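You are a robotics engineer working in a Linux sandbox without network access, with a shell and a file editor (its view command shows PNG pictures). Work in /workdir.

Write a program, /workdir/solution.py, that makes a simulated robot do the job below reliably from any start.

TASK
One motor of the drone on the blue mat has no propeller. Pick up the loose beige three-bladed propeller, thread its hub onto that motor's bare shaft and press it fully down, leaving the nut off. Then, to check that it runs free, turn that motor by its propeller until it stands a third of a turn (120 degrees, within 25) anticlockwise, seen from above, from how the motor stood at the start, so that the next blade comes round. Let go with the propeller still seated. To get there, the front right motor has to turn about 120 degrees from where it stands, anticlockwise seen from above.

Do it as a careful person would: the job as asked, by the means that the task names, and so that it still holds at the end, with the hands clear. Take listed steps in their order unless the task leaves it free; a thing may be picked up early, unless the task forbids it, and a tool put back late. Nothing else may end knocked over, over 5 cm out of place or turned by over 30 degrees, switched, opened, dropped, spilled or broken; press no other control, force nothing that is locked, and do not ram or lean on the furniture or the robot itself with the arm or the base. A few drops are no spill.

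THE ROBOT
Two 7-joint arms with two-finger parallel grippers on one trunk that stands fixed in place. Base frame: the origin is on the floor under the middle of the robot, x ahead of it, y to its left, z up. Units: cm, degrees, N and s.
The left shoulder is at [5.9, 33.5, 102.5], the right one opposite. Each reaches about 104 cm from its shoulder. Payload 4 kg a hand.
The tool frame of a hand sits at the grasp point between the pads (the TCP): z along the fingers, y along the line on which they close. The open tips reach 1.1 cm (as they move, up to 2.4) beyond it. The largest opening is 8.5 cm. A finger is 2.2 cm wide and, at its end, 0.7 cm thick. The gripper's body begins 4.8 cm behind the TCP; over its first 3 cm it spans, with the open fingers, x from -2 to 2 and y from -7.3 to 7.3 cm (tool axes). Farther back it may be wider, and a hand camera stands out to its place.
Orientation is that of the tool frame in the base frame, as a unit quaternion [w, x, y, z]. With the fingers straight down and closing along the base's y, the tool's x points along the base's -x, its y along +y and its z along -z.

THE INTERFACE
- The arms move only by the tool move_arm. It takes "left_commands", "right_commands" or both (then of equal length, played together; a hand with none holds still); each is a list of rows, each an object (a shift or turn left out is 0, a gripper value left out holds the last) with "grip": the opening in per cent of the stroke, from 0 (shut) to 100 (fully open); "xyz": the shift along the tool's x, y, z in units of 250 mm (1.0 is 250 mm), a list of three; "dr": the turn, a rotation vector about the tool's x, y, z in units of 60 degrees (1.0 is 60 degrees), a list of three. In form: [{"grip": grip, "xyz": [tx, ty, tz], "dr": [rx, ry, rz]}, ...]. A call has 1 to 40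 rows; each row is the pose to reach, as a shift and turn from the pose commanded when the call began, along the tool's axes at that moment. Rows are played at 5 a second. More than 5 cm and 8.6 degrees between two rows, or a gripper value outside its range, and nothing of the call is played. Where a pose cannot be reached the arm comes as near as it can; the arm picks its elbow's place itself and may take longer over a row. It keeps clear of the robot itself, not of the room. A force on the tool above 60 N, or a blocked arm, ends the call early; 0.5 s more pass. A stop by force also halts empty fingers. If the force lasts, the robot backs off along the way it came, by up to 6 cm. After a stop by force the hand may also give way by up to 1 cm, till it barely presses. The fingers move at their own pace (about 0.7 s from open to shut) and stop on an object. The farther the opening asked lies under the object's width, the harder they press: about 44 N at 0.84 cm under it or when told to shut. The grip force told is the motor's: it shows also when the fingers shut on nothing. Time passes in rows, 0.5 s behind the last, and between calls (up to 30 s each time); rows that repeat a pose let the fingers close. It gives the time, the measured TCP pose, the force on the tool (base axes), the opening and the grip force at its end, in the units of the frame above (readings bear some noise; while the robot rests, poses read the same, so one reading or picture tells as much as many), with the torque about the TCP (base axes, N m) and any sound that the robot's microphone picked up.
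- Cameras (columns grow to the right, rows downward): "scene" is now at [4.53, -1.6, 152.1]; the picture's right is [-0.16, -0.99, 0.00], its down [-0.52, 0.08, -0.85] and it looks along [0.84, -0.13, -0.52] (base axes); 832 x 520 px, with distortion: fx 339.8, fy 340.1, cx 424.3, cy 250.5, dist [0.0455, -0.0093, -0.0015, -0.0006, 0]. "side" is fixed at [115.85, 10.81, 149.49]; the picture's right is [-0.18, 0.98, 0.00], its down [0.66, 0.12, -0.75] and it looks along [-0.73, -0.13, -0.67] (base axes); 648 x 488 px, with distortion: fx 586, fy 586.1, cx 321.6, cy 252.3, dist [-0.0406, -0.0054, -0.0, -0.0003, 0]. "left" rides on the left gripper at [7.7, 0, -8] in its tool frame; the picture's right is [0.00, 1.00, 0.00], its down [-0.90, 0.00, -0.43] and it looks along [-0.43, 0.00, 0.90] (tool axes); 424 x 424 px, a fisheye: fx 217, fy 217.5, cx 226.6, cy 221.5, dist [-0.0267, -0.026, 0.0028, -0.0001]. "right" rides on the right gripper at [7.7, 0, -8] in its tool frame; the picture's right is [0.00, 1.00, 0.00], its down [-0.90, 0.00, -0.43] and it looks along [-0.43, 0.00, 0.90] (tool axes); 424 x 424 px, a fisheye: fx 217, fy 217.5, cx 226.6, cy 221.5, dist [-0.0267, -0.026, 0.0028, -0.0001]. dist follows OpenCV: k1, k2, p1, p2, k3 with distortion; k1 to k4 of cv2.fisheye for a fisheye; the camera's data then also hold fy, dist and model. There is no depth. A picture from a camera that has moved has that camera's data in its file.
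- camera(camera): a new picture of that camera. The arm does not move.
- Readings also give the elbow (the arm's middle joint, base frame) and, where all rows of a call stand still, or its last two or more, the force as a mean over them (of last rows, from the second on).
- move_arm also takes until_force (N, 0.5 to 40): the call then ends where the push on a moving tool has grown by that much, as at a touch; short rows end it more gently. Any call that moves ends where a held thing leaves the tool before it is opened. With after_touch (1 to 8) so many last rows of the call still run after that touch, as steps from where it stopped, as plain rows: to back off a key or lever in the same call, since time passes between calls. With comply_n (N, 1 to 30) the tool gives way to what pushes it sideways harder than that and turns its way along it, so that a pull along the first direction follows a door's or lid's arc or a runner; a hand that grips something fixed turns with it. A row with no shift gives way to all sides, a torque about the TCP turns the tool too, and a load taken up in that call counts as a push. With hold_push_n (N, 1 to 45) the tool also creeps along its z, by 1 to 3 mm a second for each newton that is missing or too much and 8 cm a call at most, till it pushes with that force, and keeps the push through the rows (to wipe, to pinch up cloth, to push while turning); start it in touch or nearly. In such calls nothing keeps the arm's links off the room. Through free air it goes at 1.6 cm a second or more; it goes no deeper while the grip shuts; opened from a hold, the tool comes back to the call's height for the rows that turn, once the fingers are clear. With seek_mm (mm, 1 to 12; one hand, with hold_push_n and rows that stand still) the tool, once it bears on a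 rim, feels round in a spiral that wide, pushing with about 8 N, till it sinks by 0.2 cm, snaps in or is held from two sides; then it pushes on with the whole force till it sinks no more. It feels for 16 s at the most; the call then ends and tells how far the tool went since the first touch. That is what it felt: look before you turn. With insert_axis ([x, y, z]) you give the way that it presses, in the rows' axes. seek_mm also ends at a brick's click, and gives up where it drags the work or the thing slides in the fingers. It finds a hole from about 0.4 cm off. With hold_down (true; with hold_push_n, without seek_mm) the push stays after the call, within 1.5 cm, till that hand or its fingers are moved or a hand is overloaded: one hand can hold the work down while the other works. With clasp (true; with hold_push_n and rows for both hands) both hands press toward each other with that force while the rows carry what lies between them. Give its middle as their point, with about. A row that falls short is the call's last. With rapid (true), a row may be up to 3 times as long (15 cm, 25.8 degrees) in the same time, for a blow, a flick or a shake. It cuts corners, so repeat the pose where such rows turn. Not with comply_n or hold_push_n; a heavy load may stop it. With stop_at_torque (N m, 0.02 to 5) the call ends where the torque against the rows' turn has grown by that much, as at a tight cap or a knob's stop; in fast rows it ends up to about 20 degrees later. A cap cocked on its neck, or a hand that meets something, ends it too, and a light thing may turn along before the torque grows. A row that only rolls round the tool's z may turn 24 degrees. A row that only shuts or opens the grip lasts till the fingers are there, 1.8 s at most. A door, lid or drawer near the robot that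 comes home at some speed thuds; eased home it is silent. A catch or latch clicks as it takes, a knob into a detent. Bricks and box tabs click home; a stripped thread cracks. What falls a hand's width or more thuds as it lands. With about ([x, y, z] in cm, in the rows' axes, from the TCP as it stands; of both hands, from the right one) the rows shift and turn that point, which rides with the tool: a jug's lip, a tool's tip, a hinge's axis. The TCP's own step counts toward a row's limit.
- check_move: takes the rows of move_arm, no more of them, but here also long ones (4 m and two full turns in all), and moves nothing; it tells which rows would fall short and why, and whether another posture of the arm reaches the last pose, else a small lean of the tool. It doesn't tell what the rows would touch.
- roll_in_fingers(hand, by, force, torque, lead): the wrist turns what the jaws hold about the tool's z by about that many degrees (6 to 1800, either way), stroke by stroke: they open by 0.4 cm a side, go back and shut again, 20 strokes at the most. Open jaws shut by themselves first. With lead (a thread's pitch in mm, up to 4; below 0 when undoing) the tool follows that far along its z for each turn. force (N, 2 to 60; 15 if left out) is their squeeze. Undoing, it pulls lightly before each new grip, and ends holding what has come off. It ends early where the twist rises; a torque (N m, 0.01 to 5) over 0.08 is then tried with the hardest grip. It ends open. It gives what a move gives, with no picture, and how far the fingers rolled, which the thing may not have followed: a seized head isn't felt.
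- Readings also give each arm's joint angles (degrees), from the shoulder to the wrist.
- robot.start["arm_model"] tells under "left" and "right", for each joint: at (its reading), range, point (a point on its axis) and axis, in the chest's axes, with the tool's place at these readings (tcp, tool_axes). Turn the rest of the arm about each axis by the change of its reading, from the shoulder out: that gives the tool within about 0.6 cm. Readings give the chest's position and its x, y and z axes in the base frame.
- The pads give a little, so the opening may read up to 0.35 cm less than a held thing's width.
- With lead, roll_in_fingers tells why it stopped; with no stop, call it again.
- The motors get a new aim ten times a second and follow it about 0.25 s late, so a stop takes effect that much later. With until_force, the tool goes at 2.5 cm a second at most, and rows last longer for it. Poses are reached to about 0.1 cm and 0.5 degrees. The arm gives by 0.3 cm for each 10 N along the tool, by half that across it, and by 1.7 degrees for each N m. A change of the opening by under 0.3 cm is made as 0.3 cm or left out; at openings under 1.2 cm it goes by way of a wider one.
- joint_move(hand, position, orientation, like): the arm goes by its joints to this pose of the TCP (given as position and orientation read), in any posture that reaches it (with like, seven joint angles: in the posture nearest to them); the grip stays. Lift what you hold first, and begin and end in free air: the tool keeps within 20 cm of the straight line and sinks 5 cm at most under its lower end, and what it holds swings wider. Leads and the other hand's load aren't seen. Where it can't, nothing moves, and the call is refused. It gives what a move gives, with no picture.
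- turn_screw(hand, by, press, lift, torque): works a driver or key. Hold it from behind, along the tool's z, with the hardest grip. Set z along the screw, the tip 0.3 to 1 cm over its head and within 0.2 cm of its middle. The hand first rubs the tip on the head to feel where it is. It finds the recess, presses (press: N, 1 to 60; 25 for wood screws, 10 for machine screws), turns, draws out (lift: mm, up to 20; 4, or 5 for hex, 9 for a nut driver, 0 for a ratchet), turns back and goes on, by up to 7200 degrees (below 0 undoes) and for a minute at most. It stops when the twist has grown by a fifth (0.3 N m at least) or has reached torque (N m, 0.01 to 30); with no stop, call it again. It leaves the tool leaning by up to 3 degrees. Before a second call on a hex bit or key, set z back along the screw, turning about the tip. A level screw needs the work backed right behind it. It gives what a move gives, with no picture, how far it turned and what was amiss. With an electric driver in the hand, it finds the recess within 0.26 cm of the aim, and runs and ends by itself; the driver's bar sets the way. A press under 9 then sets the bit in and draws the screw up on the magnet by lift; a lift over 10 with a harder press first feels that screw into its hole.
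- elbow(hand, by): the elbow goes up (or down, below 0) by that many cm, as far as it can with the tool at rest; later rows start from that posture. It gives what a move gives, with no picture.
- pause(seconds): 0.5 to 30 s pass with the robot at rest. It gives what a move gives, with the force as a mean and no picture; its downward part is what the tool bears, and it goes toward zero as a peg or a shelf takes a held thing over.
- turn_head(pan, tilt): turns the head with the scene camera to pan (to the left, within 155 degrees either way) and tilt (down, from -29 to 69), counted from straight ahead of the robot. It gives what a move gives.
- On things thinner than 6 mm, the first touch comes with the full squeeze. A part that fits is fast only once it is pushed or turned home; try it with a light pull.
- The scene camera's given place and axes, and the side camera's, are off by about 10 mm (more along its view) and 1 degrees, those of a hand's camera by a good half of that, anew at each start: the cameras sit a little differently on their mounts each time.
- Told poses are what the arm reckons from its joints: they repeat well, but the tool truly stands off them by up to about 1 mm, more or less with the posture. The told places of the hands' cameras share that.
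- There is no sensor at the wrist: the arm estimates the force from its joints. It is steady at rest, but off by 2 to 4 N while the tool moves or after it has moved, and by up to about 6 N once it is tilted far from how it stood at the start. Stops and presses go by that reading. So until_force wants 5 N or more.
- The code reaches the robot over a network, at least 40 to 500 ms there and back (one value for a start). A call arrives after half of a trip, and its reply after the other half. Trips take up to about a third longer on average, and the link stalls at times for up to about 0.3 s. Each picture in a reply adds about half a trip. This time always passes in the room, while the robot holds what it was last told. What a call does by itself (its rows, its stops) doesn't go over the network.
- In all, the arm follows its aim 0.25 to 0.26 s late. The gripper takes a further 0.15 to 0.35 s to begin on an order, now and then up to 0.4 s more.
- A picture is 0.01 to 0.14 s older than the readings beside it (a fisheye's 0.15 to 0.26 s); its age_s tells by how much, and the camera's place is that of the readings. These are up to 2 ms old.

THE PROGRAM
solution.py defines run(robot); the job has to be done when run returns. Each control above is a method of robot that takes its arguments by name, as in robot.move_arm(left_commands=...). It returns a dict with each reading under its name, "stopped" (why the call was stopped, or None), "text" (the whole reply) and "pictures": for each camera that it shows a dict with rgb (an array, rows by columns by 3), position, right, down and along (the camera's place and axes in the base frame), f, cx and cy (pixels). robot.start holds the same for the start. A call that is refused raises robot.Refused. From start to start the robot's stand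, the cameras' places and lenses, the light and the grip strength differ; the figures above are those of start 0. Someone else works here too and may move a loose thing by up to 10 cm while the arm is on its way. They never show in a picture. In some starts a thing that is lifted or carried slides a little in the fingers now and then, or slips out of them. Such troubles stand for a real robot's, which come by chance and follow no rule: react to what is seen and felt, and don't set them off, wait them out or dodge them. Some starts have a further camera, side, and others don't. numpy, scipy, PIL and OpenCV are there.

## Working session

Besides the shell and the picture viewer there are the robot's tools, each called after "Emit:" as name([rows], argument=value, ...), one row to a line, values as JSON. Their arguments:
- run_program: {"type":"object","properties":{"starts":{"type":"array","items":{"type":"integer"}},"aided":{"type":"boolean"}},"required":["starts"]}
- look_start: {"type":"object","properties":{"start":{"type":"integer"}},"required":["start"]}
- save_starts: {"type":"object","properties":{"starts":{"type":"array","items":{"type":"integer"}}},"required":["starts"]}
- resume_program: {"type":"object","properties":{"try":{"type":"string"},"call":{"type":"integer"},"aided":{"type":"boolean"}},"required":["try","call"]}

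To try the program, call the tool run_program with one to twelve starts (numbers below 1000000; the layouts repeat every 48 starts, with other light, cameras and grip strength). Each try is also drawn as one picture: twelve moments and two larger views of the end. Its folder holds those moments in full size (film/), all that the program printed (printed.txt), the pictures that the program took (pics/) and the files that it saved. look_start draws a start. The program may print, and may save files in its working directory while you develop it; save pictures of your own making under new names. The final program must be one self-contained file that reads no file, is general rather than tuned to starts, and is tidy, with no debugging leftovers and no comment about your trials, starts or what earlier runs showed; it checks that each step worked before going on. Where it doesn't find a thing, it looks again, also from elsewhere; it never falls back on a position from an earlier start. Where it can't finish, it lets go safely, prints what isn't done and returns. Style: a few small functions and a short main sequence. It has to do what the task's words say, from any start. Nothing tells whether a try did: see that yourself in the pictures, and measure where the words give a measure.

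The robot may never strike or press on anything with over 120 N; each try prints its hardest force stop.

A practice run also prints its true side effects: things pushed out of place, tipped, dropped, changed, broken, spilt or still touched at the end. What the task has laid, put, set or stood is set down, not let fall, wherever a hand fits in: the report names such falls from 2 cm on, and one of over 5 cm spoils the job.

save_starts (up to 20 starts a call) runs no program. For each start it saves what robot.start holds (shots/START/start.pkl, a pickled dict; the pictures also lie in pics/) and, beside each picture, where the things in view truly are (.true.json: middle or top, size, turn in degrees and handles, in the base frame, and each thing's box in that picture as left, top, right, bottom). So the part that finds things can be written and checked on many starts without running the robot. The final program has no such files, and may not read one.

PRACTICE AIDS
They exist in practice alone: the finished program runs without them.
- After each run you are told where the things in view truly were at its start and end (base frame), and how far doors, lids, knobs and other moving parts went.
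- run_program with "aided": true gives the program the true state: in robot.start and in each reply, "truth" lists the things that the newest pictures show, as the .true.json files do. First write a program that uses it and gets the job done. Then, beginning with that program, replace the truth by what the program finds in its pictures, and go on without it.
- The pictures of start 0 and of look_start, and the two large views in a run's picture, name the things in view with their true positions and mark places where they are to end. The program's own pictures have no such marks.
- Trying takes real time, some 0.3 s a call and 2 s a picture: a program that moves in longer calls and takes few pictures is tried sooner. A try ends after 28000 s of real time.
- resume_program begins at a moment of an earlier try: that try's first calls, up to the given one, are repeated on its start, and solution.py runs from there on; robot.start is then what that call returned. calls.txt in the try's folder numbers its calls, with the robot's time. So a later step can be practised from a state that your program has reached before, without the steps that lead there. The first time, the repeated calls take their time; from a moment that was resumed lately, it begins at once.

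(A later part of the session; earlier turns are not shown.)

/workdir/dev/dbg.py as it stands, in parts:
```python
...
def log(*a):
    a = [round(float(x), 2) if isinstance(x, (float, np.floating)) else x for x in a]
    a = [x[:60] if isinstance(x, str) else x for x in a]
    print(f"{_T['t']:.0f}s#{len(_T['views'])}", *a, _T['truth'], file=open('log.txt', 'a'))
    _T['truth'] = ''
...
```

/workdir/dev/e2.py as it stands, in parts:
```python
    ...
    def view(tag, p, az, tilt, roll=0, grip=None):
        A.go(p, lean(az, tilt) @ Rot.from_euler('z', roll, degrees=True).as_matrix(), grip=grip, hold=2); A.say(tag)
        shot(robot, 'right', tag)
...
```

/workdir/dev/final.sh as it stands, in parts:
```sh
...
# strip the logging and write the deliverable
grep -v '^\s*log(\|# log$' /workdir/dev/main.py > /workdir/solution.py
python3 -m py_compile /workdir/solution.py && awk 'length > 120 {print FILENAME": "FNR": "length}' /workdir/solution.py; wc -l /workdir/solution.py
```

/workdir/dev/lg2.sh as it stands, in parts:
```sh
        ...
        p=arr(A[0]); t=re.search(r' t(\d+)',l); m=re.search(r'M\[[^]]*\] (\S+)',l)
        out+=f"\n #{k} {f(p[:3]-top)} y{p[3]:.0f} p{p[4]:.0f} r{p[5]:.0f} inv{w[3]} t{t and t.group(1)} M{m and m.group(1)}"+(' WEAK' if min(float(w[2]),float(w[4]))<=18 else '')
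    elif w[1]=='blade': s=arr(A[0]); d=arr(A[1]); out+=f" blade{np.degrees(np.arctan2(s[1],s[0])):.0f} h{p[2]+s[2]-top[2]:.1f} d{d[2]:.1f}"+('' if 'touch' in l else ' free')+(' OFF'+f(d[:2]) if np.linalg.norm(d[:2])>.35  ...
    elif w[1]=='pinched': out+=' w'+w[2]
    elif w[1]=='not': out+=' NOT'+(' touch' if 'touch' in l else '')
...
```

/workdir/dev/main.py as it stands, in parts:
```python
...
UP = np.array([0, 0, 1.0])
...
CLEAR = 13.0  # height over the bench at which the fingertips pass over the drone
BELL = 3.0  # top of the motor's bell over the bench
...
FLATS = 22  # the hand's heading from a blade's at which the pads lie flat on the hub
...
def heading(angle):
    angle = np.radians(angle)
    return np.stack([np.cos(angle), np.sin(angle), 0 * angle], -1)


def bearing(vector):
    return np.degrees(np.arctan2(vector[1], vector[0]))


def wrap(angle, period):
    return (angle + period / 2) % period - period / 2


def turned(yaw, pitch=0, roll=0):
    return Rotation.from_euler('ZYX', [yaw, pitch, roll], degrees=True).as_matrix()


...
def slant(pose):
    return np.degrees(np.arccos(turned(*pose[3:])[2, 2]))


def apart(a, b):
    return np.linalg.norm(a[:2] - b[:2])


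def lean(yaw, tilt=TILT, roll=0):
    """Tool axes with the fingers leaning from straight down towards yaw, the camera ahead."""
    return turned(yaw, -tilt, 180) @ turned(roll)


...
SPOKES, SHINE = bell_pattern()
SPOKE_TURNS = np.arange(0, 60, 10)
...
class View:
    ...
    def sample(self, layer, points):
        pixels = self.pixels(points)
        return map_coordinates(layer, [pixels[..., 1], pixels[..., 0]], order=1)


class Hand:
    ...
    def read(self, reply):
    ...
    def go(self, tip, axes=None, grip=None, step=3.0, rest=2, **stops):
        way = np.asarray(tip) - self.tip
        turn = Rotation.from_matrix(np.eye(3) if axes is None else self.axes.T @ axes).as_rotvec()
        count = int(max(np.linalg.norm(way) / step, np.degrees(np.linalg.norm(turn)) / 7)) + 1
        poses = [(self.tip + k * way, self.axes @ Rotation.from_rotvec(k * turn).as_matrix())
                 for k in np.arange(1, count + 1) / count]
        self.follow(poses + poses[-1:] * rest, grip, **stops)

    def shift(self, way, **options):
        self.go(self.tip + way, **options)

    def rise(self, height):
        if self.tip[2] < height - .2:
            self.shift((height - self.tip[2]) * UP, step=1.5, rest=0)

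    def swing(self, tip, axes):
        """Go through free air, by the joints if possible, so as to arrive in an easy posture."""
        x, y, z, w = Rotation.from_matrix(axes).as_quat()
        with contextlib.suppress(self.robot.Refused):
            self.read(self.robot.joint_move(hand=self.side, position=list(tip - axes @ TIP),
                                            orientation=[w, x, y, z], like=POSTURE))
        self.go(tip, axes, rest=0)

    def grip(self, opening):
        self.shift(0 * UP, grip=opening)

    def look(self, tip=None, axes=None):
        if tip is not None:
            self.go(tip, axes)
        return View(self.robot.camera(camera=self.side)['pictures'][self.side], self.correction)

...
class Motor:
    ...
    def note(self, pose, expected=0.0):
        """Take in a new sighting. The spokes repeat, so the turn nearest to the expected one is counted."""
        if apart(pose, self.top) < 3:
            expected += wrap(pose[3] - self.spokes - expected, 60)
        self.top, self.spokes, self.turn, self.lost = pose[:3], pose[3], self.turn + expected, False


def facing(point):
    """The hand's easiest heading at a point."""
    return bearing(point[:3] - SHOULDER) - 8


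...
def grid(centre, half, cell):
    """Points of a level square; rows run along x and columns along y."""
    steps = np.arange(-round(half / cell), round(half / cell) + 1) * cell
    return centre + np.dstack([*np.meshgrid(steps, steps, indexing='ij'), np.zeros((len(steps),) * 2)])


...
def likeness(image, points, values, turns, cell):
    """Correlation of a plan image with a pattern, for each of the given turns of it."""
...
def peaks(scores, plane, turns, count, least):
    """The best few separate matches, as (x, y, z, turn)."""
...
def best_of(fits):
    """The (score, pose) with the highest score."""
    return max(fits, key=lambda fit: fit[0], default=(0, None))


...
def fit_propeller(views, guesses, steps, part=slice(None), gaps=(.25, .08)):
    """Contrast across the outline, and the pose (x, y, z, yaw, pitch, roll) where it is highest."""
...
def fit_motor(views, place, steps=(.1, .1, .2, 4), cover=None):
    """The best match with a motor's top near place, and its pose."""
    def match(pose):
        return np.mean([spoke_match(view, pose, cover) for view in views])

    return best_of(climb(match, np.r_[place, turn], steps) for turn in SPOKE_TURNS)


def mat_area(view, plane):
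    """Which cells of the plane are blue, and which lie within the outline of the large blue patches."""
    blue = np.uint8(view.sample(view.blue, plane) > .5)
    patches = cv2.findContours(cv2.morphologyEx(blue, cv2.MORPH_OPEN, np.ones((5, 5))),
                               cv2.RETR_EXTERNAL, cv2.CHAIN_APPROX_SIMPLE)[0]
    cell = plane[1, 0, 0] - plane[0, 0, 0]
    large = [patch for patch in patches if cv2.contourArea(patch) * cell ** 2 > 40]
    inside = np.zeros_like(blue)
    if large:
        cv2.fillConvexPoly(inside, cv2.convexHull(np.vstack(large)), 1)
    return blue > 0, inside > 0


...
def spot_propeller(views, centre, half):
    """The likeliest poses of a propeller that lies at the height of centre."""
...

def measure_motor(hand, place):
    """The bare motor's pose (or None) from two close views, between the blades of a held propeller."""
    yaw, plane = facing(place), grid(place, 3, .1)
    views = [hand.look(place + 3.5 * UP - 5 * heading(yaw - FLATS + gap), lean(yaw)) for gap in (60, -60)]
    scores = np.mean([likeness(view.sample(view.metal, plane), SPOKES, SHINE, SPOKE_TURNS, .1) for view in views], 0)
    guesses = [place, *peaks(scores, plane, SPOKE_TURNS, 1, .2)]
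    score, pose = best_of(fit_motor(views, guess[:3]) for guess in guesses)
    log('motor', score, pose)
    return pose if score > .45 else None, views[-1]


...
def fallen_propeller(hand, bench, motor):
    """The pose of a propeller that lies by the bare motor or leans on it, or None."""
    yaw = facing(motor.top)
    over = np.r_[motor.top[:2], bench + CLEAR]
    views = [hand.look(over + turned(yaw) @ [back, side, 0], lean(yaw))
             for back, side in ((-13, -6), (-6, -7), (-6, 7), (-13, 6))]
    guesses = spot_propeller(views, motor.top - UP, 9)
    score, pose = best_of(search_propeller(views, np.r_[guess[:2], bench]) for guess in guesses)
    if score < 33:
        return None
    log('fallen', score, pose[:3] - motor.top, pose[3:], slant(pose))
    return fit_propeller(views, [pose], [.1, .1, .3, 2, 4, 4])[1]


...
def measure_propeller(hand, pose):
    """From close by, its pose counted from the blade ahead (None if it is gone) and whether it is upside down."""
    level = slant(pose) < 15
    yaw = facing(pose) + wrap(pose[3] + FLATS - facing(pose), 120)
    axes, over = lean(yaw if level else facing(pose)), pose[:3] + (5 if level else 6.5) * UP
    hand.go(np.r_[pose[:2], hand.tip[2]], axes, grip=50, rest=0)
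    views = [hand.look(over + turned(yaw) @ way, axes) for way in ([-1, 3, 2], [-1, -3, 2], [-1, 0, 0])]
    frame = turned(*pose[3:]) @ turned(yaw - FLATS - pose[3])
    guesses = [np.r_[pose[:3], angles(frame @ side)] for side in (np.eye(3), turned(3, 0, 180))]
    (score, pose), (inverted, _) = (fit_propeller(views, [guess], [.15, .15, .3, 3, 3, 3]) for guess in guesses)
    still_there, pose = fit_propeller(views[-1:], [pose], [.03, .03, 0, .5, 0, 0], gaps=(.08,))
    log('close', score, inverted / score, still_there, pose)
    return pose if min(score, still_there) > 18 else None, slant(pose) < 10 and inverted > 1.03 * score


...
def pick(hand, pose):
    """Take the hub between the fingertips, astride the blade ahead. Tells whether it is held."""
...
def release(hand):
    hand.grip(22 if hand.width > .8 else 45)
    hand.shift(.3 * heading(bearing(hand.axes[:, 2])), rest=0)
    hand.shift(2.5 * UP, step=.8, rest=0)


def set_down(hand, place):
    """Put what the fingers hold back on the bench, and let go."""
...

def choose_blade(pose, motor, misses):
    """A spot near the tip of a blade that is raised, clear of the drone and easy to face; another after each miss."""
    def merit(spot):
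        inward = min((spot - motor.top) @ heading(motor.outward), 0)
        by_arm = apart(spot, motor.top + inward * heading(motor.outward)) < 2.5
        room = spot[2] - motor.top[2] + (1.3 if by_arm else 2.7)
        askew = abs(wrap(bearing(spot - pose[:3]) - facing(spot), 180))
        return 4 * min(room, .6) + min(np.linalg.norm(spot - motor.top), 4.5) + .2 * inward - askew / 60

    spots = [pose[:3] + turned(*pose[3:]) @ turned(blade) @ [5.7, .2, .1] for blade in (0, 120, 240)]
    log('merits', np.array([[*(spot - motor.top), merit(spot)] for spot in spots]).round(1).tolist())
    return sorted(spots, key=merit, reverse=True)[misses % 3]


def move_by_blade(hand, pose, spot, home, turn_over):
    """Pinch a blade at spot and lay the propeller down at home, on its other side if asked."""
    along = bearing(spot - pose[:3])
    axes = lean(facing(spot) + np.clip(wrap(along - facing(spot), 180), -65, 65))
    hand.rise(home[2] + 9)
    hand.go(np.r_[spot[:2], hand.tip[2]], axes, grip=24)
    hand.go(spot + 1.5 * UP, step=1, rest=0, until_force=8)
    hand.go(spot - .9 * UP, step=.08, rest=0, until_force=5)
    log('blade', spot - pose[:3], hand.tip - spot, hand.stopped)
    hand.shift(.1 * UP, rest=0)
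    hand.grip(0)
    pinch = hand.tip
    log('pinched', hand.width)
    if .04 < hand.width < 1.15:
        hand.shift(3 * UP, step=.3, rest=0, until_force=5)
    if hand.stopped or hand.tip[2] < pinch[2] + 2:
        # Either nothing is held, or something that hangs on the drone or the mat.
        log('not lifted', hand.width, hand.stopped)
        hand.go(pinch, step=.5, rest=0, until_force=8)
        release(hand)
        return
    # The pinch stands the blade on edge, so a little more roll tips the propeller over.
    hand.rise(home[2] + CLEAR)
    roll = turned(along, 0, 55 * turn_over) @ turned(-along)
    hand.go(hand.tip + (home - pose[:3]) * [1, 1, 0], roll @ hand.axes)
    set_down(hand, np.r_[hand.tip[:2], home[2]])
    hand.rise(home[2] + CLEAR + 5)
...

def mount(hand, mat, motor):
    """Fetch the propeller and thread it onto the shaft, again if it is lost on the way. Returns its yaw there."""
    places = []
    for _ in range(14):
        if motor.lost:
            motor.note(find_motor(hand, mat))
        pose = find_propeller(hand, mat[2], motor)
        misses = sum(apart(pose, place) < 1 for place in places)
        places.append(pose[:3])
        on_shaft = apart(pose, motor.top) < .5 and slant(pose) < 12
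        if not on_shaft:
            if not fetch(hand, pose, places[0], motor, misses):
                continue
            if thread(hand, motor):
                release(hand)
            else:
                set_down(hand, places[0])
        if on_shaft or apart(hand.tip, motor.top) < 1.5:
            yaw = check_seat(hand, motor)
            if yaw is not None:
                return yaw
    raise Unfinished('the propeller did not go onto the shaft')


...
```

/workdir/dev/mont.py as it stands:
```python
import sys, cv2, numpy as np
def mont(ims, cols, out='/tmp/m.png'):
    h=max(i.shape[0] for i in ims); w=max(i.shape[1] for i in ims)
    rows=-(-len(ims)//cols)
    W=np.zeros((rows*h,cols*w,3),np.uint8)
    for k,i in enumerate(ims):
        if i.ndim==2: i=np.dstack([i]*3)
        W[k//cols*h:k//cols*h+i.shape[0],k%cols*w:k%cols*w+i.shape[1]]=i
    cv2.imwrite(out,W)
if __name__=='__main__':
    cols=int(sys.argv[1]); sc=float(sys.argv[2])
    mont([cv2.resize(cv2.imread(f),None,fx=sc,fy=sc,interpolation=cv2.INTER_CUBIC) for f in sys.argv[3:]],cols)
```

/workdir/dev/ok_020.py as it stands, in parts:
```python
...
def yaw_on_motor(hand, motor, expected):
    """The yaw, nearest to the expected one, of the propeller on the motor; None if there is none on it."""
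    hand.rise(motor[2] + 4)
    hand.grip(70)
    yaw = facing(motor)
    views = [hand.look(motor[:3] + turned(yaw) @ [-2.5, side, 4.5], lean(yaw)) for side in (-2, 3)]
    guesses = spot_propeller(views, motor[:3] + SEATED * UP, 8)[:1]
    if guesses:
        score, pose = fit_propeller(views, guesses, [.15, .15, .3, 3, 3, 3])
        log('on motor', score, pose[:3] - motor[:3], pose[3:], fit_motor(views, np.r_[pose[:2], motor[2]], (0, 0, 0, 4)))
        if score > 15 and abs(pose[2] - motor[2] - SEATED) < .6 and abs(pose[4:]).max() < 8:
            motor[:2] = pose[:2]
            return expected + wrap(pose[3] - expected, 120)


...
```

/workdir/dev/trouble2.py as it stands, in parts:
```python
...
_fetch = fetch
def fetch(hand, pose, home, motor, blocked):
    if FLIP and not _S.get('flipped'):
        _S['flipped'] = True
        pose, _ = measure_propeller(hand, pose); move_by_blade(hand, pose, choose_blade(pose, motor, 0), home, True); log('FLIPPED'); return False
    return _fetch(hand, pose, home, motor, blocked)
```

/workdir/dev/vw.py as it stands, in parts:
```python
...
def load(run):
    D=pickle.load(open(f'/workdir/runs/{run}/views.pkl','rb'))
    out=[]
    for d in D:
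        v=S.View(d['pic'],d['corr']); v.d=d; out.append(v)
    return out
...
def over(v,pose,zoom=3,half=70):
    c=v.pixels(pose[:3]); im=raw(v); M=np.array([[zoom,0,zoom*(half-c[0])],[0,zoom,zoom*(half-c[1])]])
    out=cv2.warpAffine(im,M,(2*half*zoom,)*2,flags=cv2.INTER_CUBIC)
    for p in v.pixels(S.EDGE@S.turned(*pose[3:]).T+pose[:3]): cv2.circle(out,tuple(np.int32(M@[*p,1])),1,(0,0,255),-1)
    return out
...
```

Emit:
run_program(starts=[31,32,33,34], aided=true)

```text
start 31: the program ran to its end; ended at 924 s after 459 calls; force stops 0; side effects: prop fr tipped; picture: runs/041_start31/film.png
truly, at the start (base frame, cm): front right motor middle [80.3, -3.0, 83.1], turned to -0.0 degrees (shut 0.0, open 360.0); propeller middle [67.3, 9.5, 80.4], turned -90.0 degrees; printed camera mount middle [74.5, 17.0, 81.2], turned -90.0 degrees; circuit board middle [75.0, 24.0, 80.6], turned -90.0 degrees; circuit board middle [75.0, 29.0, 80.6], turned -82.0 degrees
truly, at the end (base frame, cm): front right motor middle [80.6, -3.7, 83.1], turned to -4.5 degrees (shut 0.0, open 360.0); propeller middle [65.1, 12.8, 80.4], turned -164.0 degrees; printed camera mount middle [74.5, 17.0, 81.2], turned -90.0 degrees; solder reel middle [84.5, 17.0, 84.3], turned to -0.0 degrees (shut 0.0, open 360.0); solder dispenser middle [83.6, 17.0, 82.9], turned -90.0 degrees; circuit board middle [75.0, 24.0, 80.6], turned -90.0 degrees; circuit board middle [75.0, 29.0, 80.6], turned -82.0 degrees; board holder middle [94.5, 17.5, 81.3], turned -90.0 degrees; propeller nut middle [94.2, -3.7, 84.9], turned -89.0 degrees; propeller middle [95.0, -3.0, 84.2], turned -89.0 degrees; rear right motor middle [94.2, -3.7, 83.1], turned to -0.0 degrees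 (shut 0.0, open 360.0); battery checker middle [90.0, 29.0, 81.7], turned -86.0 degrees; racing drone middle [87.4, -12.8, 85.3], turned 118.0 degrees; front battery strap middle [89.6, -12.8, 86.5], turned to -0.1 degrees (shut -12.0, open 35.0); rear battery strap middle [92.2, -12.1, 86.5], turned to 0.0 degrees (shut -12.0, open 35.0); propeller nut middle [98.9, 0.8, 81.0], turned -90.0 degrees
truly, parts that move: front right motor turns from 0 (shut) to 360 (open) degrees: -0 at the start, -29 to 24.8 on the way, -4.5 at the end; front left motor turns from 0 (shut) to 360 (open) degrees: -0 at the start, -0 to -0 on the way, -0 at the end; front battery strap turns from -12 (shut) to 35 (open) degrees: -0 at the start, -0.1 to -0 on the way, -0.1 at the end; rear battery strap turns from -12 (shut) to 35 (open) degrees: 0 at the start, 0 to 0 on the way, 0 at the end; solder reel turns from 0 (shut) to 360 (open) degrees: -0 at the start, -0 to -0 on the way, -0 at the end; rear right motor turns from 0 (shut) to 360 (open) degrees: -0 at the start, -0 to -0 on the way, -0 at the end; rear left motor turns from 0 (shut) to 360 (open) degrees: -0 at the start, -0 to -0 on the way, -0 at the end; inner screw box lid turns from 0 (shut) to 150 (open) degrees: -0 at the start, -0 to -0 on the way, -0 at the end
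Not done: threading the propeller, pressing it down, turning the motor (gave up).

start 32: the program ran to its end; ended at 200 s after 115 calls; force stops 0; side effects: none; picture: runs/041_start32/film.png
truly, at the start (base frame, cm): front right motor middle [75.3, -3.0, 83.1], turned to -0.0 degrees (shut 0.0, open 360.0); propeller middle [62.3, 9.5, 80.4], turned -90.0 degrees; propeller nut middle [74.8, -21.1, 84.8], turned -90.0 degrees; propeller middle [74.6, -22.5, 84.2], turned -90.0 degrees; printed camera mount middle [69.5, 17.0, 81.2], turned -90.0 degrees; front left motor middle [74.8, -21.1, 83.1], turned to -0.0 degrees (shut 0.0, open 360.0)
truly, at the end (base frame, cm): front right motor middle [75.3, -3.1, 83.1], turned to 119.3 degrees (shut 0.0, open 360.0); propeller middle [75.0, -1.8, 84.2], turned 19.0 degrees; front battery strap middle [84.1, -12.4, 86.5], turned to -0.0 degrees (shut -12.0, open 35.0); rear battery strap middle [86.7, -11.8, 86.5], turned to -0.0 degrees (shut -12.0, open 35.0); racing drone middle [81.9, -12.3, 85.3], turned 117.0 degrees; propeller middle [89.7, -2.7, 84.2], turned -90.0 degrees; rear right motor middle [88.9, -3.4, 83.1], turned to -0.0 degrees (shut 0.0, open 360.0); solder reel middle [79.5, 17.0, 84.3], turned to -0.0 degrees (shut 0.0, open 360.0); propeller nut middle [74.9, -21.2, 84.8], turned -90.0 degrees; propeller middle [74.7, -22.6, 84.2], turned -90.0 degrees; printed camera mount middle [69.5, 17.0, 81.2], turned -90.0 degrees; front left motor middle [74.9, -21.2, 83.1], turned to -0.0 degrees (shut 0.0, open 360.0); solder dispenser middle [78.6, 17.0, 82.9], turned -90.0 degrees; silicone work mat middle [84.8, -12.5, 80.8], turned -90.0 degrees; propeller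 nut middle [88.5, -21.5, 84.8], turned -90.0 degrees; propeller middle [87.7, -20.6, 84.2], turned -90.0 degrees
truly, parts that move: front right motor turns from 0 (shut) to 360 (open) degrees: -0 at the start, -4.7 to 119.3 on the way, 119.3 at the end; front left motor turns from 0 (shut) to 360 (open) degrees: -0 at the start, -0 to -0 on the way, -0 at the end; front battery strap turns from -12 (shut) to 35 (open) degrees: -0 at the start, -0 to -0 on the way, -0 at the end; rear battery strap turns from -12 (shut) to 35 (open) degrees: 0 at the start, 0 to 0 on the way, -0 at the end; rear right motor turns from 0 (shut) to 360 (open) degrees: -0 at the start, -0 to -0 on the way, -0 at the end; rear left motor turns from 0 (shut) to 360 (open) degrees: -0 at the start, -0 to -0 on the way, 0 at the end; solder reel turns from 0 (shut) to 360 (open) degrees: -0 at the start, -0 to -0 on the way, -0 at the end; inner screw box lid turns from 0 (shut) to 150 (open) degrees: -0 at the start, -0 to -0 on the way, -0 at the end
Done: the propeller is seated and the motor has turned by 120 degrees.

start 33: the program ran to its end; ended at 821 s after 473 calls; force stops 0; side effects: prop fr tipped; picture: runs/041_start33/film.png
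truly, at the start (base frame, cm): front right motor middle [75.3, -13.0, 83.1], turned to -0.0 degrees (shut 0.0, open 360.0); propeller middle [62.3, -0.5, 80.4], turned -90.0 degrees; brass insert middle [69.5, 7.0, 82.2], slid to 0.0 (shut 0.0, open 0.5); circuit board middle [70.0, 14.0, 80.6], turned -90.0 degrees; circuit board middle [70.0, 19.0, 80.6], turned -82.0 degrees; printed camera mount middle [69.5, 7.0, 81.2], turned -90.0 degrees; battery pack middle [71.0, 35.0, 82.4], turned -90.0 degrees
truly, at the end (base frame, cm): front right motor middle [74.5, -14.1, 83.1], turned to -37.0 degrees (shut 0.0, open 360.0); propeller middle [71.9, -12.7, 82.2], turned 116.0 degrees; front battery strap middle [83.8, -22.9, 86.5], turned to -0.1 degrees (shut -12.0, open 35.0); racing drone middle [81.5, -23.0, 85.3], turned 120.0 degrees; propeller nut middle [75.0, -32.2, 84.8], turned -87.0 degrees; propeller middle [74.9, -33.6, 84.2], turned -87.0 degrees; rear battery strap middle [86.3, -22.2, 86.5], turned to 0.0 degrees (shut -12.0, open 35.0); front left motor middle [75.0, -32.2, 83.1], turned to -0.0 degrees (shut 0.0, open 360.0); propeller nut middle [88.1, -13.8, 84.8], turned -87.0 degrees; propeller middle [88.9, -13.0, 84.2], turned -87.0 degrees; rear right motor middle [88.1, -13.8, 83.1], turned to -0.0 degrees (shut 0.0, open 360.0); silicone work mat middle [84.7, -22.5, 80.8], turned -90.0 degrees; brass insert middle [69.5, 7.0, 82.2], slid to 0.0 (shut 0.0, open 0.5); propeller nut middle [88.6, -31.8, 84.8], turned -87.0 degrees; printed camera mount middle [69.5, 7.0, 81.2], turned -90.0 degrees; propeller middle [87.8, -31.0, 84.2], turned -87.0 degrees
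truly, parts that move: front right motor turns from 0 (shut) to 360 (open) degrees: -0 at the start, -38.8 to -0 on the way, -37 at the end; brass insert slides from 0 (shut) to 5 (open) mm: 0 at the start, 0 to 0 on the way, 0 at the end; front left motor turns from 0 (shut) to 360 (open) degrees: -0 at the start, -0 to -0 on the way, -0 at the end; solder reel turns from 0 (shut) to 360 (open) degrees: -0 at the start, -0 to -0 on the way, -0 at the end; front battery strap turns from -12 (shut) to 35 (open) degrees: -0 at the start, -0.1 to -0 on the way, -0.1 at the end; rear battery strap turns from -12 (shut) to 35 (open) degrees: 0 at the start, 0 to 0 on the way, 0 at the end; rear right motor turns from 0 (shut) to 360 (open) degrees: -0 at the start, -0 to -0 on the way, -0 at the end; rear left motor turns from 0 (shut) to 360 (open) degrees: -0 at the start, -0 to -0 on the way, -0 at the end
Not done: threading the propeller, pressing it down, turning the motor (gave up).

start 34: the program ran to its end; ended at 577 s after 360 calls; force stops 0; side effects: none; picture: runs/041_start34/film.png
truly, at the start (base frame, cm): front right motor middle [75.3, -8.0, 83.1], turned to -0.0 degrees (shut 0.0, open 360.0); propeller middle [62.3, 4.5, 80.4], turned -90.0 degrees
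truly, at the end (base frame, cm): front right motor middle [75.3, -8.3, 83.1], turned to 117.5 degrees (shut 0.0, open 360.0); propeller middle [75.2, -7.0, 84.2], turned 14.0 degrees; front battery strap middle [84.2, -17.5, 86.5], turned to -0.1 degrees (shut -12.0, open 35.0); rear battery strap middle [86.7, -16.9, 86.5], turned to 0.0 degrees (shut -12.0, open 35.0); racing drone middle [81.9, -17.5, 85.3], turned 117.0 degrees; propeller middle [89.7, -7.8, 84.2], turned -89.0 degrees; rear right motor middle [88.9, -8.5, 83.1], turned to 0.0 degrees (shut 0.0, open 360.0); solder reel middle [79.5, 12.0, 84.3], turned to -0.0 degrees (shut 0.0, open 360.0); propeller nut middle [75.0, -26.4, 84.8], turned -89.0 degrees; propeller middle [74.8, -27.8, 84.2], turned -89.0 degrees; printed camera mount middle [69.5, 12.0, 81.2], turned -90.0 degrees; front left motor middle [75.0, -26.4, 83.1], turned to -0.0 degrees (shut 0.0, open 360.0); solder dispenser middle [78.6, 12.0, 82.9], turned -90.0 degrees; silicone work mat middle [84.8, -17.5, 80.8], turned -90.0 degrees; propeller middle [87.8, -25.8, 84.2], turned -89.0 degrees; rear left motor middle [88.6, -26.6, 83.1], turned to 0.0 degrees (shut 0.0, open 360.0)
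truly, parts that move: front right motor turns from 0 (shut) to 360 (open) degrees: -0 at the start, -0.8 to 117.5 on the way, 117.5 at the end; front left motor turns from 0 (shut) to 360 (open) degrees: -0 at the start, -0 to -0 on the way, -0 at the end; front battery strap turns from -12 (shut) to 35 (open) degrees: -0 at the start, -0.1 to -0 on the way, -0.1 at the end; rear battery strap turns from -12 (shut) to 35 (open) degrees: 0 at the start, 0 to 0 on the way, 0 at the end; solder reel turns from 0 (shut) to 360 (open) degrees: -0 at the start, -0 to -0 on the way, -0 at the end; rear right motor turns from 0 (shut) to 360 (open) degrees: -0 at the start, -0 to -0 on the way, 0 at the end; rear left motor turns from 0 (shut) to 360 (open) degrees: -0 at the start, -0 to -0 on the way, 0 at the end; inner screw box lid turns from 0 (shut) to 150 (open) degrees: -0 at the start, -0 to -0 on the way, -0 at the end
Done: the propeller is seated and the motor has turned by 119 degrees.
```

```bash
cd /workdir; dev/lg2.sh 041_start3{1,2,3,4} | cut -c1-150
```

```text
== 041_start31
#15 (-14.3 12.7 -3.2) y3 p-2 r1 inv0.85 t2 M-0.0 hub1.2
DROPPED down0.0
 #29 (-3.4 1.0 -2.5) y49 p3 r5 inv1.14 t178 M-0.0 blade171 h-1.8 d-0.8 free w0.0 NOT
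 #38 (-3.7 0.4 -2.6) y38 p2 r3 inv1.1 t178 M-0.0 blade40 h-2.7 d-0.1 w0.0 NOT
 #47 (-4.2 1.1 -2.7) y26 p2 r3 inv1.14 t178 M-1.0 blade-92 h-2.8 d0.1 w0.0 NOT
 #56 (-3.3 1.1 -2.6) y20 p2 r2 inv1.12 t178 M-1.0 blade142 h-2.2 d-0.8 free w0.21 down0.11
 #65 (-4.2 1.1 -2.6) y17 p2 r2 inv1.13 t178 M-6.5 blade19 h-2.8 d0.9 w0.0 NOT
 #74 (-4.2 1.1 -2.7) y17 p2 r2 inv1.12 t178 M-18.5 blade-101 h-2.7 d-0.2 w0.0 NOT
 #83 (-4.7 1.3 -2.6) y17 p3 r1 inv1.13 t178 M-18.5 blade139 h-2.3 d-0.8 free w0.25 down0.08
 #92 (-6.7 0.4 -2.5) y3 p-11 r-0 inv1.16 t170 M-29.0 hub1.31
DROPPED down0.0
 #106 (-1.8 1.5 -1.9) y-4 p-18 r-1 inv1.16 t164 M-4.5 blade-2 h0.0 d-0.9 free w0.91 down0.15
 #111 (-14.6 14.6 -3.3) y-17 p-3 r-1 inv1.18 t177 M-4.5 blade-15 h-2.9 d-0.2 w0.0 NOT
 #116 (-14.7 14.4 -3.3) y-17 p-3 r-0 inv1.18 t177 M-4.5 blade-135 h-3.3 d-0.2 w0.0 NOT
 #121 (-14.8 14.6 -3.3) y-19 p-2 r-1 inv1.18 t177 M-4.5 blade103 h-3.4 d-0.1 w0.0 NOT
 #126 (-14.6 14.6 -3.3) y-19 p-3 r-0 inv1.18 t177 M-4.5 blade-17 h-2.9 d-0.2 w0.0 NOT
UNFINISHED
== 041_start32
#15 (-14.3 12.7 -3.2) y3 p-2 r1 inv0.89 t2 M-0.0 hub1.2
DROPPED down0.0
 #25 (-3.5 3.8 -2.6) y-10 p1 r-0 inv0.91 t1 M-0.0 hub1.25
DROPPED down0.0 togo123.77 togo-0.29
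== 041_start33
#15 (-14.3 12.7 -3.2) y3 p-2 r-0 inv0.84 t2 M-0.0 hub1.24
DROPPED down0.0
 #25 (-3.0 -1.9 -2.2) y-19 p-10 r-2 inv0.87 t10 M-0.0 blade-137 h-2.5 d-0.6 w0.24 down0.0
 #30 (-12.7 10.9 -3.2) y-42 p-2 r0 inv0.85 t2 M-0.0 hub1.24
DROPPED down0.0
 #40 (-3.6 -0.4 -2.2) y-33 p-8 r-2 inv0.86 t8 M-0.0 blade-151 h-2.3 d-0.7 w0.24 STOP:the held thing left the  NOT
 #49 (-6.0 3.5 -2.7) y4 p-7 r0 inv1.16 t174 M-2.5 blade6 h-1.9 d-0.2 w0.0 NOT
 #58 (-6.1 3.4 -2.7) y2 p-7 r-0 inv1.16 t173 M-24.4 blade-116 h-2.8 d-0.2 w0.0 NOT
 #67 (-6.1 3.5 -2.7) y-1 p-7 r0 inv1.16 t173 M-24.4 blade121 h-2.9 d-0.1 w0.0 NOT
 #76 (-6.1 3.4 -2.6) y-2 p-6 r-0 inv1.16 t174 M-24.4 blade0 h-1.9 d-0.5 w0.84 STOP:the held thing left the  NOT
 #81 (-6.1 5.6 -2.7) y-17 p-6 r1 inv1.18 t175 M-37.9 blade-15 h-2.0 d-0.8 free w0.12 down0.12
 #86 (-16.3 9.3 -3.2) y-0 p0 r-0 inv0.85 t0 M-37.9 hub1.2
DROPPED down0.0
 #96 (-3.5 0.9 -1.1) y-15 p-37 r2 inv0.92 t38 M-37.9 blade-13 h2.5 d-0.9 free w0.92 down0.16
 #101 (-14.7 14.2 -3.2) y-27 p-1 r-0 inv0.84 t1 M-37.7 hub1.2 STOP:the held thing left the  down0.0
 #112 (-3.3 -1.4 -2.3) y-22 p-9 r-1 inv0.85 t9 M-37.7 hub1.2 lowered(-0.0 -0.0 2.5) lowered(-0.0 0.0 2.5) STOP:the held thing left the  down0.0
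 #127 (-1.8 2.0 -0.8) y-23 p-44 r2 inv0.89 t44 M-37.5 blade-134 h-2.7 d-0.1 w0.12 STOP:the held thing left the  NOT
UNFINISHED
== 041_start34
#15 (-14.3 12.7 -3.3) y3 p-3 r1 inv0.85 t2 M-0.0 hub1.24
DROPPED down0.0
 #29 (-3.1 -2.0 -2.3) y-11 p-11 r-0 inv0.86 t11 M-0.0 blade-9 h-1.1 d-0.3 w0.12 down0.12
 #34 (-13.8 15.0 -3.4) y-29 p-3 r1 inv0.86 t2 M0.0 hub1.24
DROPPED down0.0
 #48 (-1.7 2.2 -1.5) y1 p-28 r1 inv0.89 t27 M-0.0 blade3 h1.3 d-0.9 free w0.92 down0.12
 #53 (-11.7 15.2 -3.3) y-35 p-5 r0 inv0.86 t4 M-0.0 hub1.2
DROPPED down0.0
 #63 (-3.0 -1.5 -2.3) y-26 p-10 r-2 inv0.88 t9 M0.0 blade-24 h-1.2 d-0.2 w0.0 NOT
 #72 (-3.0 -1.5 -2.6) y-29 p-9 r-1 inv0.88 t9 M-0.0 blade-27 h-1.6 d0.3 w0.0 NOT
 #81 (-3.0 -1.6 -2.4) y-32 p-9 r-2 inv0.89 t8 M0.0 blade-150 h-2.5 d-0.5 w0.2 down0.12
 #86 (-12.9 10.7 -3.3) y-57 p-1 r2 inv0.86 t0 M0.8 hub1.24 lowered(0.0 0.0 1.1) togo118.89 togo1.11
```

```bash
cd /workdir; grep "#56 \|#83 \|#106 " runs/041_start31/log.txt | grep -v "peak\|prop \|fallen" | tr -s ' ' | sed 's/\[ /[/g; s/ \]/]/g' | cut -c1-150; cat > /tmp/mt.py <<'E'
import sys; sys.path[:0]=['/workdir/dev']
from vw import *
import re
S.log=lambda *a:None
for run in ['041_start31','041_start33','041_start34']:
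    V=load(run); L=open(f'/workdir/runs/{run}/log.txt').read().split('\n')
    m=[l for l in L if ' motor ' in l and ' on motor' not in l][0]; p0=np.array(re.search(r'\[([^]]*)\]',m).group(1).split(),float); top=p0[:3]
    out=[]
    for l in L:
        if ' fallen' in l:
            k=int(re.search(r'#(\d+)',l).group(1)); vs=V[k-4:k]
            t=[t for t in vs[-1].d['truth'] if t['name']=='front right motor']
            sc,p=S.fit_motor(vs,top,(.15,.15,0,4))
            if sc>.25: top=p[:3]
            out.append(f"{sc:.2f}/{S.wrap(p[3]-p0[3]-t[0]['now'],60):.0f}" if t else '-')
    print(run,*out)
E
python3 /tmp/mt.py
```

```text
332s#56 close 32.01 1.12 33.37 [76.82 -1.81 81. 19.65 2.16 1.89] | T [75.7, -1.3, 81.1] y-125.0 t178 M[80.6, -3.6] -1.0
332s#56 merits [[2.0, 3.2, -2.7, 4.3], [-7.7, 4.6, -2.2, 5.4], [-4.1, -4.6, -2.6, 3.4]] 
349s#56 blade [-4.46 3.54 0.37] [0.03 0.03 -0.81] None 
353s#56 pinched 0.21 
372s#56 set down 0.11 [71.66 2.49 80.88] 
536s#83 close 35.06 1.13 35.46 [75.35 -1.56 81.03 17.45 3.22 0.54] | T [74.3, -1.0, 81.2] y-128.0 t178 M[80.4, -3.8] -18.5
536s#83 merits [[0.6, 3.2, -2.8, 3.8], [-9.1, 5.0, -2.3, 5.2], [-5.8, -4.3, -2.4, 4.4]] 
552s#83 blade [-4.32 3.71 0.31] [0.08 -0.02 -0.79] None 
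556s#83 pinched 0.25 
576s#83 set down 0.08 [70.38 2.83 80.99] 
699s#106 close 27.95 1.16 29.35 [78.28 -1.41 81.74 -3.69 -18.37 -0.54] | T [77.7, -0.5, 81.6] y-148.0 t164 M[80.6, -3.7] -4.5
699s#106 merits [[3.6, 1.3, 0.0, 5.9], [-4.4, 6.5, -2.8, 2.8], [-4.7, -3.4, -2.6, 4.0]] 
713s#106 blade [5.38 -0.15 1.89] [0.01 -0.04 -0.95] None 
716s#106 pinched 0.91 
737s#106 set down 0.15 [71.04 9.61 81.02] 
041_start31 0.38/-0 0.37/0 0.07/2 0.10/4 0.08/3 0.10/-24 0.09/29 0.06/-28 0.09/3
041_start33 0.47/-1 0.52/-1 0.49/-0 0.08/0 0.10/3 0.07/6 0.03/-28 0.20/4 0.01/-30
041_start34 0.44/0 0.41/0 0.42/0 0.36/-0 0.41/1
```

```bash
cd /workdir; grep -h " close " runs/03[1-9]_*/log.txt runs/041*/log.txt | awk '{t=-1; for(i=1;i<=NF;i++) if($i ~ /^t[0-9]+$/) t=substr($i,2); if(t==-1) k="notruth"; else if (t+0>90) k="inv"; else if (t+0<5) k="flat"; else k="lean"; if($3>18){ if(!(k in mn)||$4<mn[k])mn[k]=$4; if($4>mx[k])mx[k]=$4; n[k]++}} END{for(k in n) print k,n[k],mn[k],mx[k]}'
python3 - <<'E'
s=open('dev/main.py').read()
def rep(a,b):
    global s
    assert s.count(a)==1,(a,s.count(a)); s=s.replace(a,b)
rep('''    """From close by, its pose counted from the blade ahead (None if it is gone) and whether it is upside down."""''',
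    '''    """Its pose from close by, either way up and counted from the blade ahead; None if it is gone."""''')
rep('''    (score, pose), (inverted, _) = (fit_propeller(views, [guess], [.15, .15, .3, 3, 3, 3]) for guess in guesses)
''','''    score, pose = fit_propeller(views, guesses, [.15, .15, .3, 3, 3, 3])
''')
rep("log('close', score, inverted / score, still_there, pose)","log('close', score, slant(pose), still_there, pose)")
rep("    return pose if min(score, still_there) > 18 else None, slant(pose) < 10 and inverted > 1.03 * score\n","    return pose if min(score, still_there) > 18 else None\n")
# motor tracking from the wide views
rep('''def measure_motor(hand, place):
    """The bare motor's pose (or None) from two close views, between the blades of a held propeller."""
    yaw, plane = facing(place), grid(place, 3, .1)
    views = [hand.look(place + 3.5 * UP - 5 * heading(yaw - FLATS + gap), lean(yaw)) for gap in (60, -60)]
    scores = np.mean([likeness(view.sample(view.metal, plane), SPOKES, SHINE, SPOKE_TURNS, .1) for view in views], 0)
    guesses = [place, *peaks(scores, plane, SPOKE_TURNS, 1, .2)]
    score, pose = best_of(fit_motor(views, guess[:3]) for guess in guesses)
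''','''def measure_motor(hand, place):
    """The bare motor's pose (or None) from two close views, between the blades of a held propeller."""
    yaw = facing(place)
    views = [hand.look(place + 3.5 * UP - 5 * heading(yaw - FLATS + gap), lean(yaw)) for gap in (60, -60)]
    score, pose = search_motor(views, place)
''')
rep('''def mat_area(view, plane):''','''def search_motor(views, place):
    """The best match with a motor's top within 3 cm of place, and its pose."""
    plane = grid(place, 3, .1)
    scores = np.mean([likeness(view.sample(view.metal, plane), SPOKES, SHINE, SPOKE_TURNS, .1) for view in views], 0)
    return best_of(fit_motor(views, guess[:3]) for guess in [place, *peaks(scores, plane, SPOKE_TURNS, 1, .2)])


def mat_area(view, plane):''')
rep('''    """The pose of a propeller that lies by the bare motor or leans on it, or None."""''','''    """The pose of a propeller that lies by the bare motor or leans on it, or None. Notes the motor's turn, too."""''')
rep('''    guesses = spot_propeller(views, motor.top - UP, 9)
''','''    match, seen = search_motor(views, motor.top)
    log('wide motor', match, seen - np.r_[motor.top, motor.spokes], motor.turn)
    if match > .33:
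        motor.note(seen)
    guesses = spot_propeller(views, motor.top - UP, 9)
''')
a=s.index('def choose_blade('); b=s.index('def mount(')
s=s[:a]+'''def choose_blade(pose, motor, misses):
    """A spot near the tip of a blade that is raised, clear of the drone and easy to face; another after each miss."""
    def clear(spot):
        return apart(spot, motor.top) + 2 * max(spot[2] - motor.top[2] + 1, 0)

    def merit(spot):
        inward = min((spot - motor.top) @ heading(motor.outward), 0)
        by_arm = apart(spot, motor.top + inward * heading(motor.outward)) < 2.5
        room = min(spot[2] - motor.top[2] + BELL - 1.75 * by_arm, 1)
        return 4 * room + min(clear(spot), 5.5) - abs(wrap(bearing(spot - pose[:3]) - facing(spot), 180)) / 90

    spots = [pose[:3] + turned(*pose[3:]) @ turned(blade) @ [5.7, .2, .1] for blade in (0, 120, 240)]
    log('merits', np.array([[*(spot - motor.top), merit(spot)] for spot in spots]).round(1).tolist())
    spots = sorted([spot for spot in spots if clear(spot) > 4.3] or spots, key=merit, reverse=True)
    return spots[misses % len(spots)]


def lift_blade(hand, spot, along):
    """Pinch a blade at spot, and raise it unless it hangs on something. Tells whether it came up."""
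    hand.rise(spot[2] + 7)
    hand.go(np.r_[spot[:2], hand.tip[2]], lean(facing(spot) + np.clip(wrap(along - facing(spot), 180), -65, 65)), 24)
    hand.go(spot + 1.5 * UP, step=1, rest=0, until_force=8)
    hand.go(spot - .9 * UP, step=.08, rest=0, until_force=5)
    log('blade', heading(along), hand.tip - spot, spot, hand.stopped)
    hand.shift(.04 * UP, rest=0)
    hand.grip(0)
    pinch = hand.tip
    log('pinched', hand.width)
    if .04 < hand.width < 1.15:
        hand.shift(3 * UP, step=.3, rest=0, until_force=5)
        if not hand.stopped:
            return True
        hand.go(pinch, step=.5, rest=0, until_force=8)
    log('not lifted', hand.width, hand.stopped)
    release(hand)
    return False


def lay_out(hand, pose, spot, home):
    """Carry the propeller home by a spot on a blade, and lay it down there the right way up."""
    along = bearing(spot - pose[:3])
    if lift_blade(hand, spot, along):
        hand.rise(home[2] + CLEAR)
        hand.shift((home - pose[:3]) * [1, 1, 0])
        if slant(pose) > 90:
            # The pinch has stood the blade on edge, so this much more tips the propeller over.
            hand.go(hand.tip, turned(along, 0, 55) @ turned(-along) @ hand.axes)
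        set_down(hand, np.r_[hand.tip[:2], home[2]])
        hand.rise(home[2] + CLEAR + 5)
        hand.swing(hand.tip, lean(facing(home)))


def fetch(hand, pose, home, motor, misses):
    """Take the propeller by its hub if it lies fit for that, else lay it out afresh. Tells whether it is held."""
    pose = measure_propeller(hand, pose)
    if pose is None:
        return False
    if slant(pose) > 13 or apart(pose, motor.top) < (8 if misses % 2 else 4.7):
        lay_out(hand, pose, choose_blade(pose, motor, misses), home)
    elif pick(hand, pose):
        return True
    else:
        set_down(hand, home)
    return False


'''+s[b:]
rep("    for _ in range(14):\n        if motor.lost","    for _ in range(18):\n        if motor.lost")
open('dev/main.py','w').write(s)
t=open('dev/trouble2.py').read()
a=t.index("        pose, _ = measure_propeller")
t=t[:a]+"""        pose = measure_propeller(hand, pose); _sl = slant; globals()['slant'] = lambda p: 170; lay_out(hand, pose, choose_blade(pose, motor, 0), home); globals()['slant'] = _sl; log('FLIPPED'); return False
    return _fetch(hand, pose, home, motor, blocked)
"""
open('dev/trouble2.py','w').write(t)
l=open('dev/lg2.sh').read()
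l=l.replace("h{p[2]+s[2]-top[2]:.1f}","h{arr(A[2])[2]-top[2]:.1f}").replace(" inv{w[3]}","").replace("    elif w[1]=='pinched'","    elif w[1]=='wide': out+=f' [m{w[3]}]'\n    elif w[1]=='pinched'")
open('dev/lg2.sh','w').write(l)
E
(cat dev/main.py dev/dbg.py; echo "DROPS=2; FLIP=True"; cat dev/trouble2.py) > solution.py; python3 -m py_compile solution.py
```

```text
notruth 12 0.84 0.89
flat 131 0.07 0.93
lean 63 0.84 0.93
inv 37 1.1 1.19
```

Emit:
run_program(starts=[31,35,37], aided=true)

```text
start 31: the program ran to its end; ended at 576 s after 284 calls; force stops 0; side effects: none; picture: runs/042_start31/film.png
truly, at the start (base frame, cm): front right motor middle [80.3, -3.0, 83.1], turned to -0.0 degrees (shut 0.0, open 360.0); propeller middle [67.3, 9.5, 80.4], turned -90.0 degrees; printed camera mount middle [74.5, 17.0, 81.2], turned -90.0 degrees; circuit board middle [75.0, 24.0, 80.6], turned -90.0 degrees; circuit board middle [75.0, 29.0, 80.6], turned -82.0 degrees
truly, at the end (base frame, cm): front right motor middle [80.3, -3.1, 83.1], turned to 114.4 degrees (shut 0.0, open 360.0); propeller middle [79.9, -1.8, 84.2], turned 24.0 degrees; front battery strap middle [89.2, -12.3, 86.5], turned to -0.1 degrees (shut -12.0, open 35.0); rear battery strap middle [91.7, -11.7, 86.5], turned to 0.0 degrees (shut -12.0, open 35.0); racing drone middle [86.9, -12.3, 85.3], turned 117.0 degrees; propeller middle [94.7, -2.6, 84.2], turned -89.0 degrees; rear right motor middle [93.9, -3.3, 83.1], turned to -0.0 degrees (shut 0.0, open 360.0); solder reel middle [84.5, 17.0, 84.3], turned to -0.0 degrees (shut 0.0, open 360.0); propeller nut middle [80.0, -21.2, 84.8], turned -89.0 degrees; propeller middle [79.8, -22.6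, 84.2], turned -89.0 degrees; printed camera mount middle [74.5, 17.0, 81.2], turned -90.0 degrees; front left motor middle [80.0, -21.2, 83.1], turned to -0.0 degrees (shut 0.0, open 360.0); solder dispenser middle [83.6, 17.0, 82.9], turned -90.0 degrees; silicone work mat middle [89.8, -12.5, 80.8], turned -90.0 degrees; propeller nut middle [93.6, -21.4, 84.8], turned -89.0 degrees; propeller middle [92.8, -20.6, 84.2], turned -89.0 degrees
truly, parts that move: front right motor turns from 0 (shut) to 360 (open) degrees: -0 at the start, -14.3 to 114.4 on the way, 114.4 at the end; front left motor turns from 0 (shut) to 360 (open) degrees: -0 at the start, -0 to -0 on the way, -0 at the end; front battery strap turns from -12 (shut) to 35 (open) degrees: -0 at the start, -0.1 to -0 on the way, -0.1 at the end; rear battery strap turns from -12 (shut) to 35 (open) degrees: 0 at the start, 0 to 0 on the way, 0 at the end; solder reel turns from 0 (shut) to 360 (open) degrees: -0 at the start, -0 to -0 on the way, -0 at the end; rear right motor turns from 0 (shut) to 360 (open) degrees: -0 at the start, -0 to -0 on the way, -0 at the end; rear left motor turns from 0 (shut) to 360 (open) degrees: -0 at the start, -0 to -0 on the way, -0 at the end; inner screw box lid turns from 0 (shut) to 150 (open) degrees: -0 at the start, -0 to -0 on the way, -0 at the end
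Done: the propeller is seated and the motor has turned by 115 degrees.

start 35: the program ran to its end; ended at 962 s after 558 calls; force stops 0; side effects: prop fr was dropped, not set down; picture: runs/042_start35/film.png
truly, at the start (base frame, cm): front right motor middle [80.3, -3.0, 83.1], turned to -0.0 degrees (shut 0.0, open 360.0)
truly, at the end (base frame, cm): front right motor middle [80.2, -3.1, 83.1], turned to -0.6 degrees (shut 0.0, open 360.0); propeller middle [81.4, -2.4, 84.2], turned -50.0 degrees; front battery strap middle [89.2, -12.3, 86.5], turned to -0.1 degrees (shut -12.0, open 35.0); rear battery strap middle [91.7, -11.7, 86.5], turned to 0.0 degrees (shut -12.0, open 35.0); racing drone middle [86.9, -12.3, 85.3], turned 117.0 degrees; propeller nut middle [93.8, -3.3, 84.8], turned -89.0 degrees; propeller middle [94.7, -2.6, 84.2], turned -89.0 degrees; rear right motor middle [93.8, -3.3, 83.1], turned to -0.0 degrees (shut 0.0, open 360.0); solder reel middle [84.5, 17.0, 84.3], turned to -0.0 degrees (shut 0.0, open 360.0); propeller nut middle [80.0, -21.2, 84.8], turned -89.0 degrees; propeller middle [79.8, -22.6, 84.2], turned -89.0 degrees; printed camera mount middle [74.5, 17.0, 81.2], turned -90.0 degrees; front left motor middle [80.0, -21.2, 83.1], turned to -0.0 degrees (shut 0.0, open 360.0); silicone work mat middle [89.8, -12.5, 80.8], turned -90.0 degrees; solder dispenser middle [83.6, 17.0, 82.9], turned -90.0 degrees; propeller nut middle [98.7, 0.8, 81.0], turned -90.0 degrees
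truly, parts that move: front right motor turns from 0 (shut) to 360 (open) degrees: -0 at the start, -53.8 to 0.6 on the way, -0.6 at the end; front left motor turns from 0 (shut) to 360 (open) degrees: -0 at the start, -0 to -0 on the way, -0 at the end; front battery strap turns from -12 (shut) to 35 (open) degrees: -0 at the start, -0.1 to -0 on the way, -0.1 at the end; rear battery strap turns from -12 (shut) to 35 (open) degrees: 0 at the start, 0 to 0 on the way, 0 at the end; solder reel turns from 0 (shut) to 360 (open) degrees: -0 at the start, -0 to -0 on the way, -0 at the end; rear right motor turns from 0 (shut) to 360 (open) degrees: -0 at the start, -0 to -0 on the way, -0 at the end; rear left motor turns from 0 (shut) to 360 (open) degrees: -0 at the start, -0 to -0 on the way, -0 at the end; inner screw box lid turns from 0 (shut) to 150 (open) degrees: -0 at the start, -0 to -0 on the way, -0 at the end
Done: the propeller is seated and the motor has turned by 120 degrees.

start 37: the program ran to its end; ended at 876 s after 539 calls; force stops 0; side effects: prop fr tipped; prop fr was dropped, not set down; picture: runs/042_start37/film.png
truly, at the start (base frame, cm): front right motor middle [75.3, -13.0, 83.1], turned to -0.0 degrees (shut 0.0, open 360.0); propeller middle [62.3, -0.5, 80.4], turned -90.0 degrees; propeller nut middle [74.8, -31.1, 84.8], turned -90.0 degrees
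truly, at the end (base frame, cm): front right motor middle [74.7, -14.2, 83.1], turned to -61.4 degrees (shut 0.0, open 360.0); brass insert middle [69.7, 7.1, 82.2], slid to 0.0 (shut 0.0, open 0.5); propeller middle [60.6, 1.5, 80.4], turned -68.0 degrees; printed camera mount middle [69.7, 7.1, 81.2], turned -87.0 degrees; solder reel middle [79.5, 7.0, 84.3], turned to -0.0 degrees (shut 0.0, open 360.0); solder dispenser middle [78.6, 7.0, 82.9], turned -90.0 degrees; circuit board middle [70.0, 14.0, 80.6], turned -90.0 degrees; circuit board middle [70.0, 19.0, 80.6], turned -82.0 degrees; propeller nut middle [88.3, -13.7, 84.8], turned -87.0 degrees; propeller middle [89.1, -13.0, 84.2], turned -87.0 degrees; rear right motor middle [88.3, -13.7, 83.1], turned to 0.0 degrees (shut 0.0, open 360.0); board holder middle [89.5, 7.5, 81.3], turned -90.0 degrees; racing drone middle [81.8, -23.0, 85.3], turned 120.0 degrees; front battery strap middle [84.1, -22.9, 86.5], turned to -0.0 degrees (shut -12.0, open 35.0); rear battery strap middle [86.6, -22.2, 86.5], turned to -0.0 degrees (shut -12.0, open 35.0); battery checker middle [85.0, 19.0, 81.7], turned -86.0 degrees
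truly, parts that move: front right motor turns from 0 (shut) to 360 (open) degrees: -0 at the start, -62.4 to 23 on the way, -61.4 at the end; brass insert slides from 0 (shut) to 5 (open) mm: 0 at the start, 0 to 0 on the way, 0 at the end; solder reel turns from 0 (shut) to 360 (open) degrees: -0 at the start, -0 to -0 on the way, -0 at the end; front left motor turns from 0 (shut) to 360 (open) degrees: -0 at the start, -0 to -0 on the way, -0 at the end; front battery strap turns from -12 (shut) to 35 (open) degrees: -0 at the start, -0.1 to -0 on the way, -0 at the end; rear battery strap turns from -12 (shut) to 35 (open) degrees: 0 at the start, 0 to 0 on the way, -0 at the end; rear right motor turns from 0 (shut) to 360 (open) degrees: -0 at the start, -0 to -0 on the way, 0 at the end; rear left motor turns from 0 (shut) to 360 (open) degrees: -0 at the start, -0 to -0 on the way, 0 at the end
Not done: threading the propeller, pressing it down, turning the motor (gave up).
```

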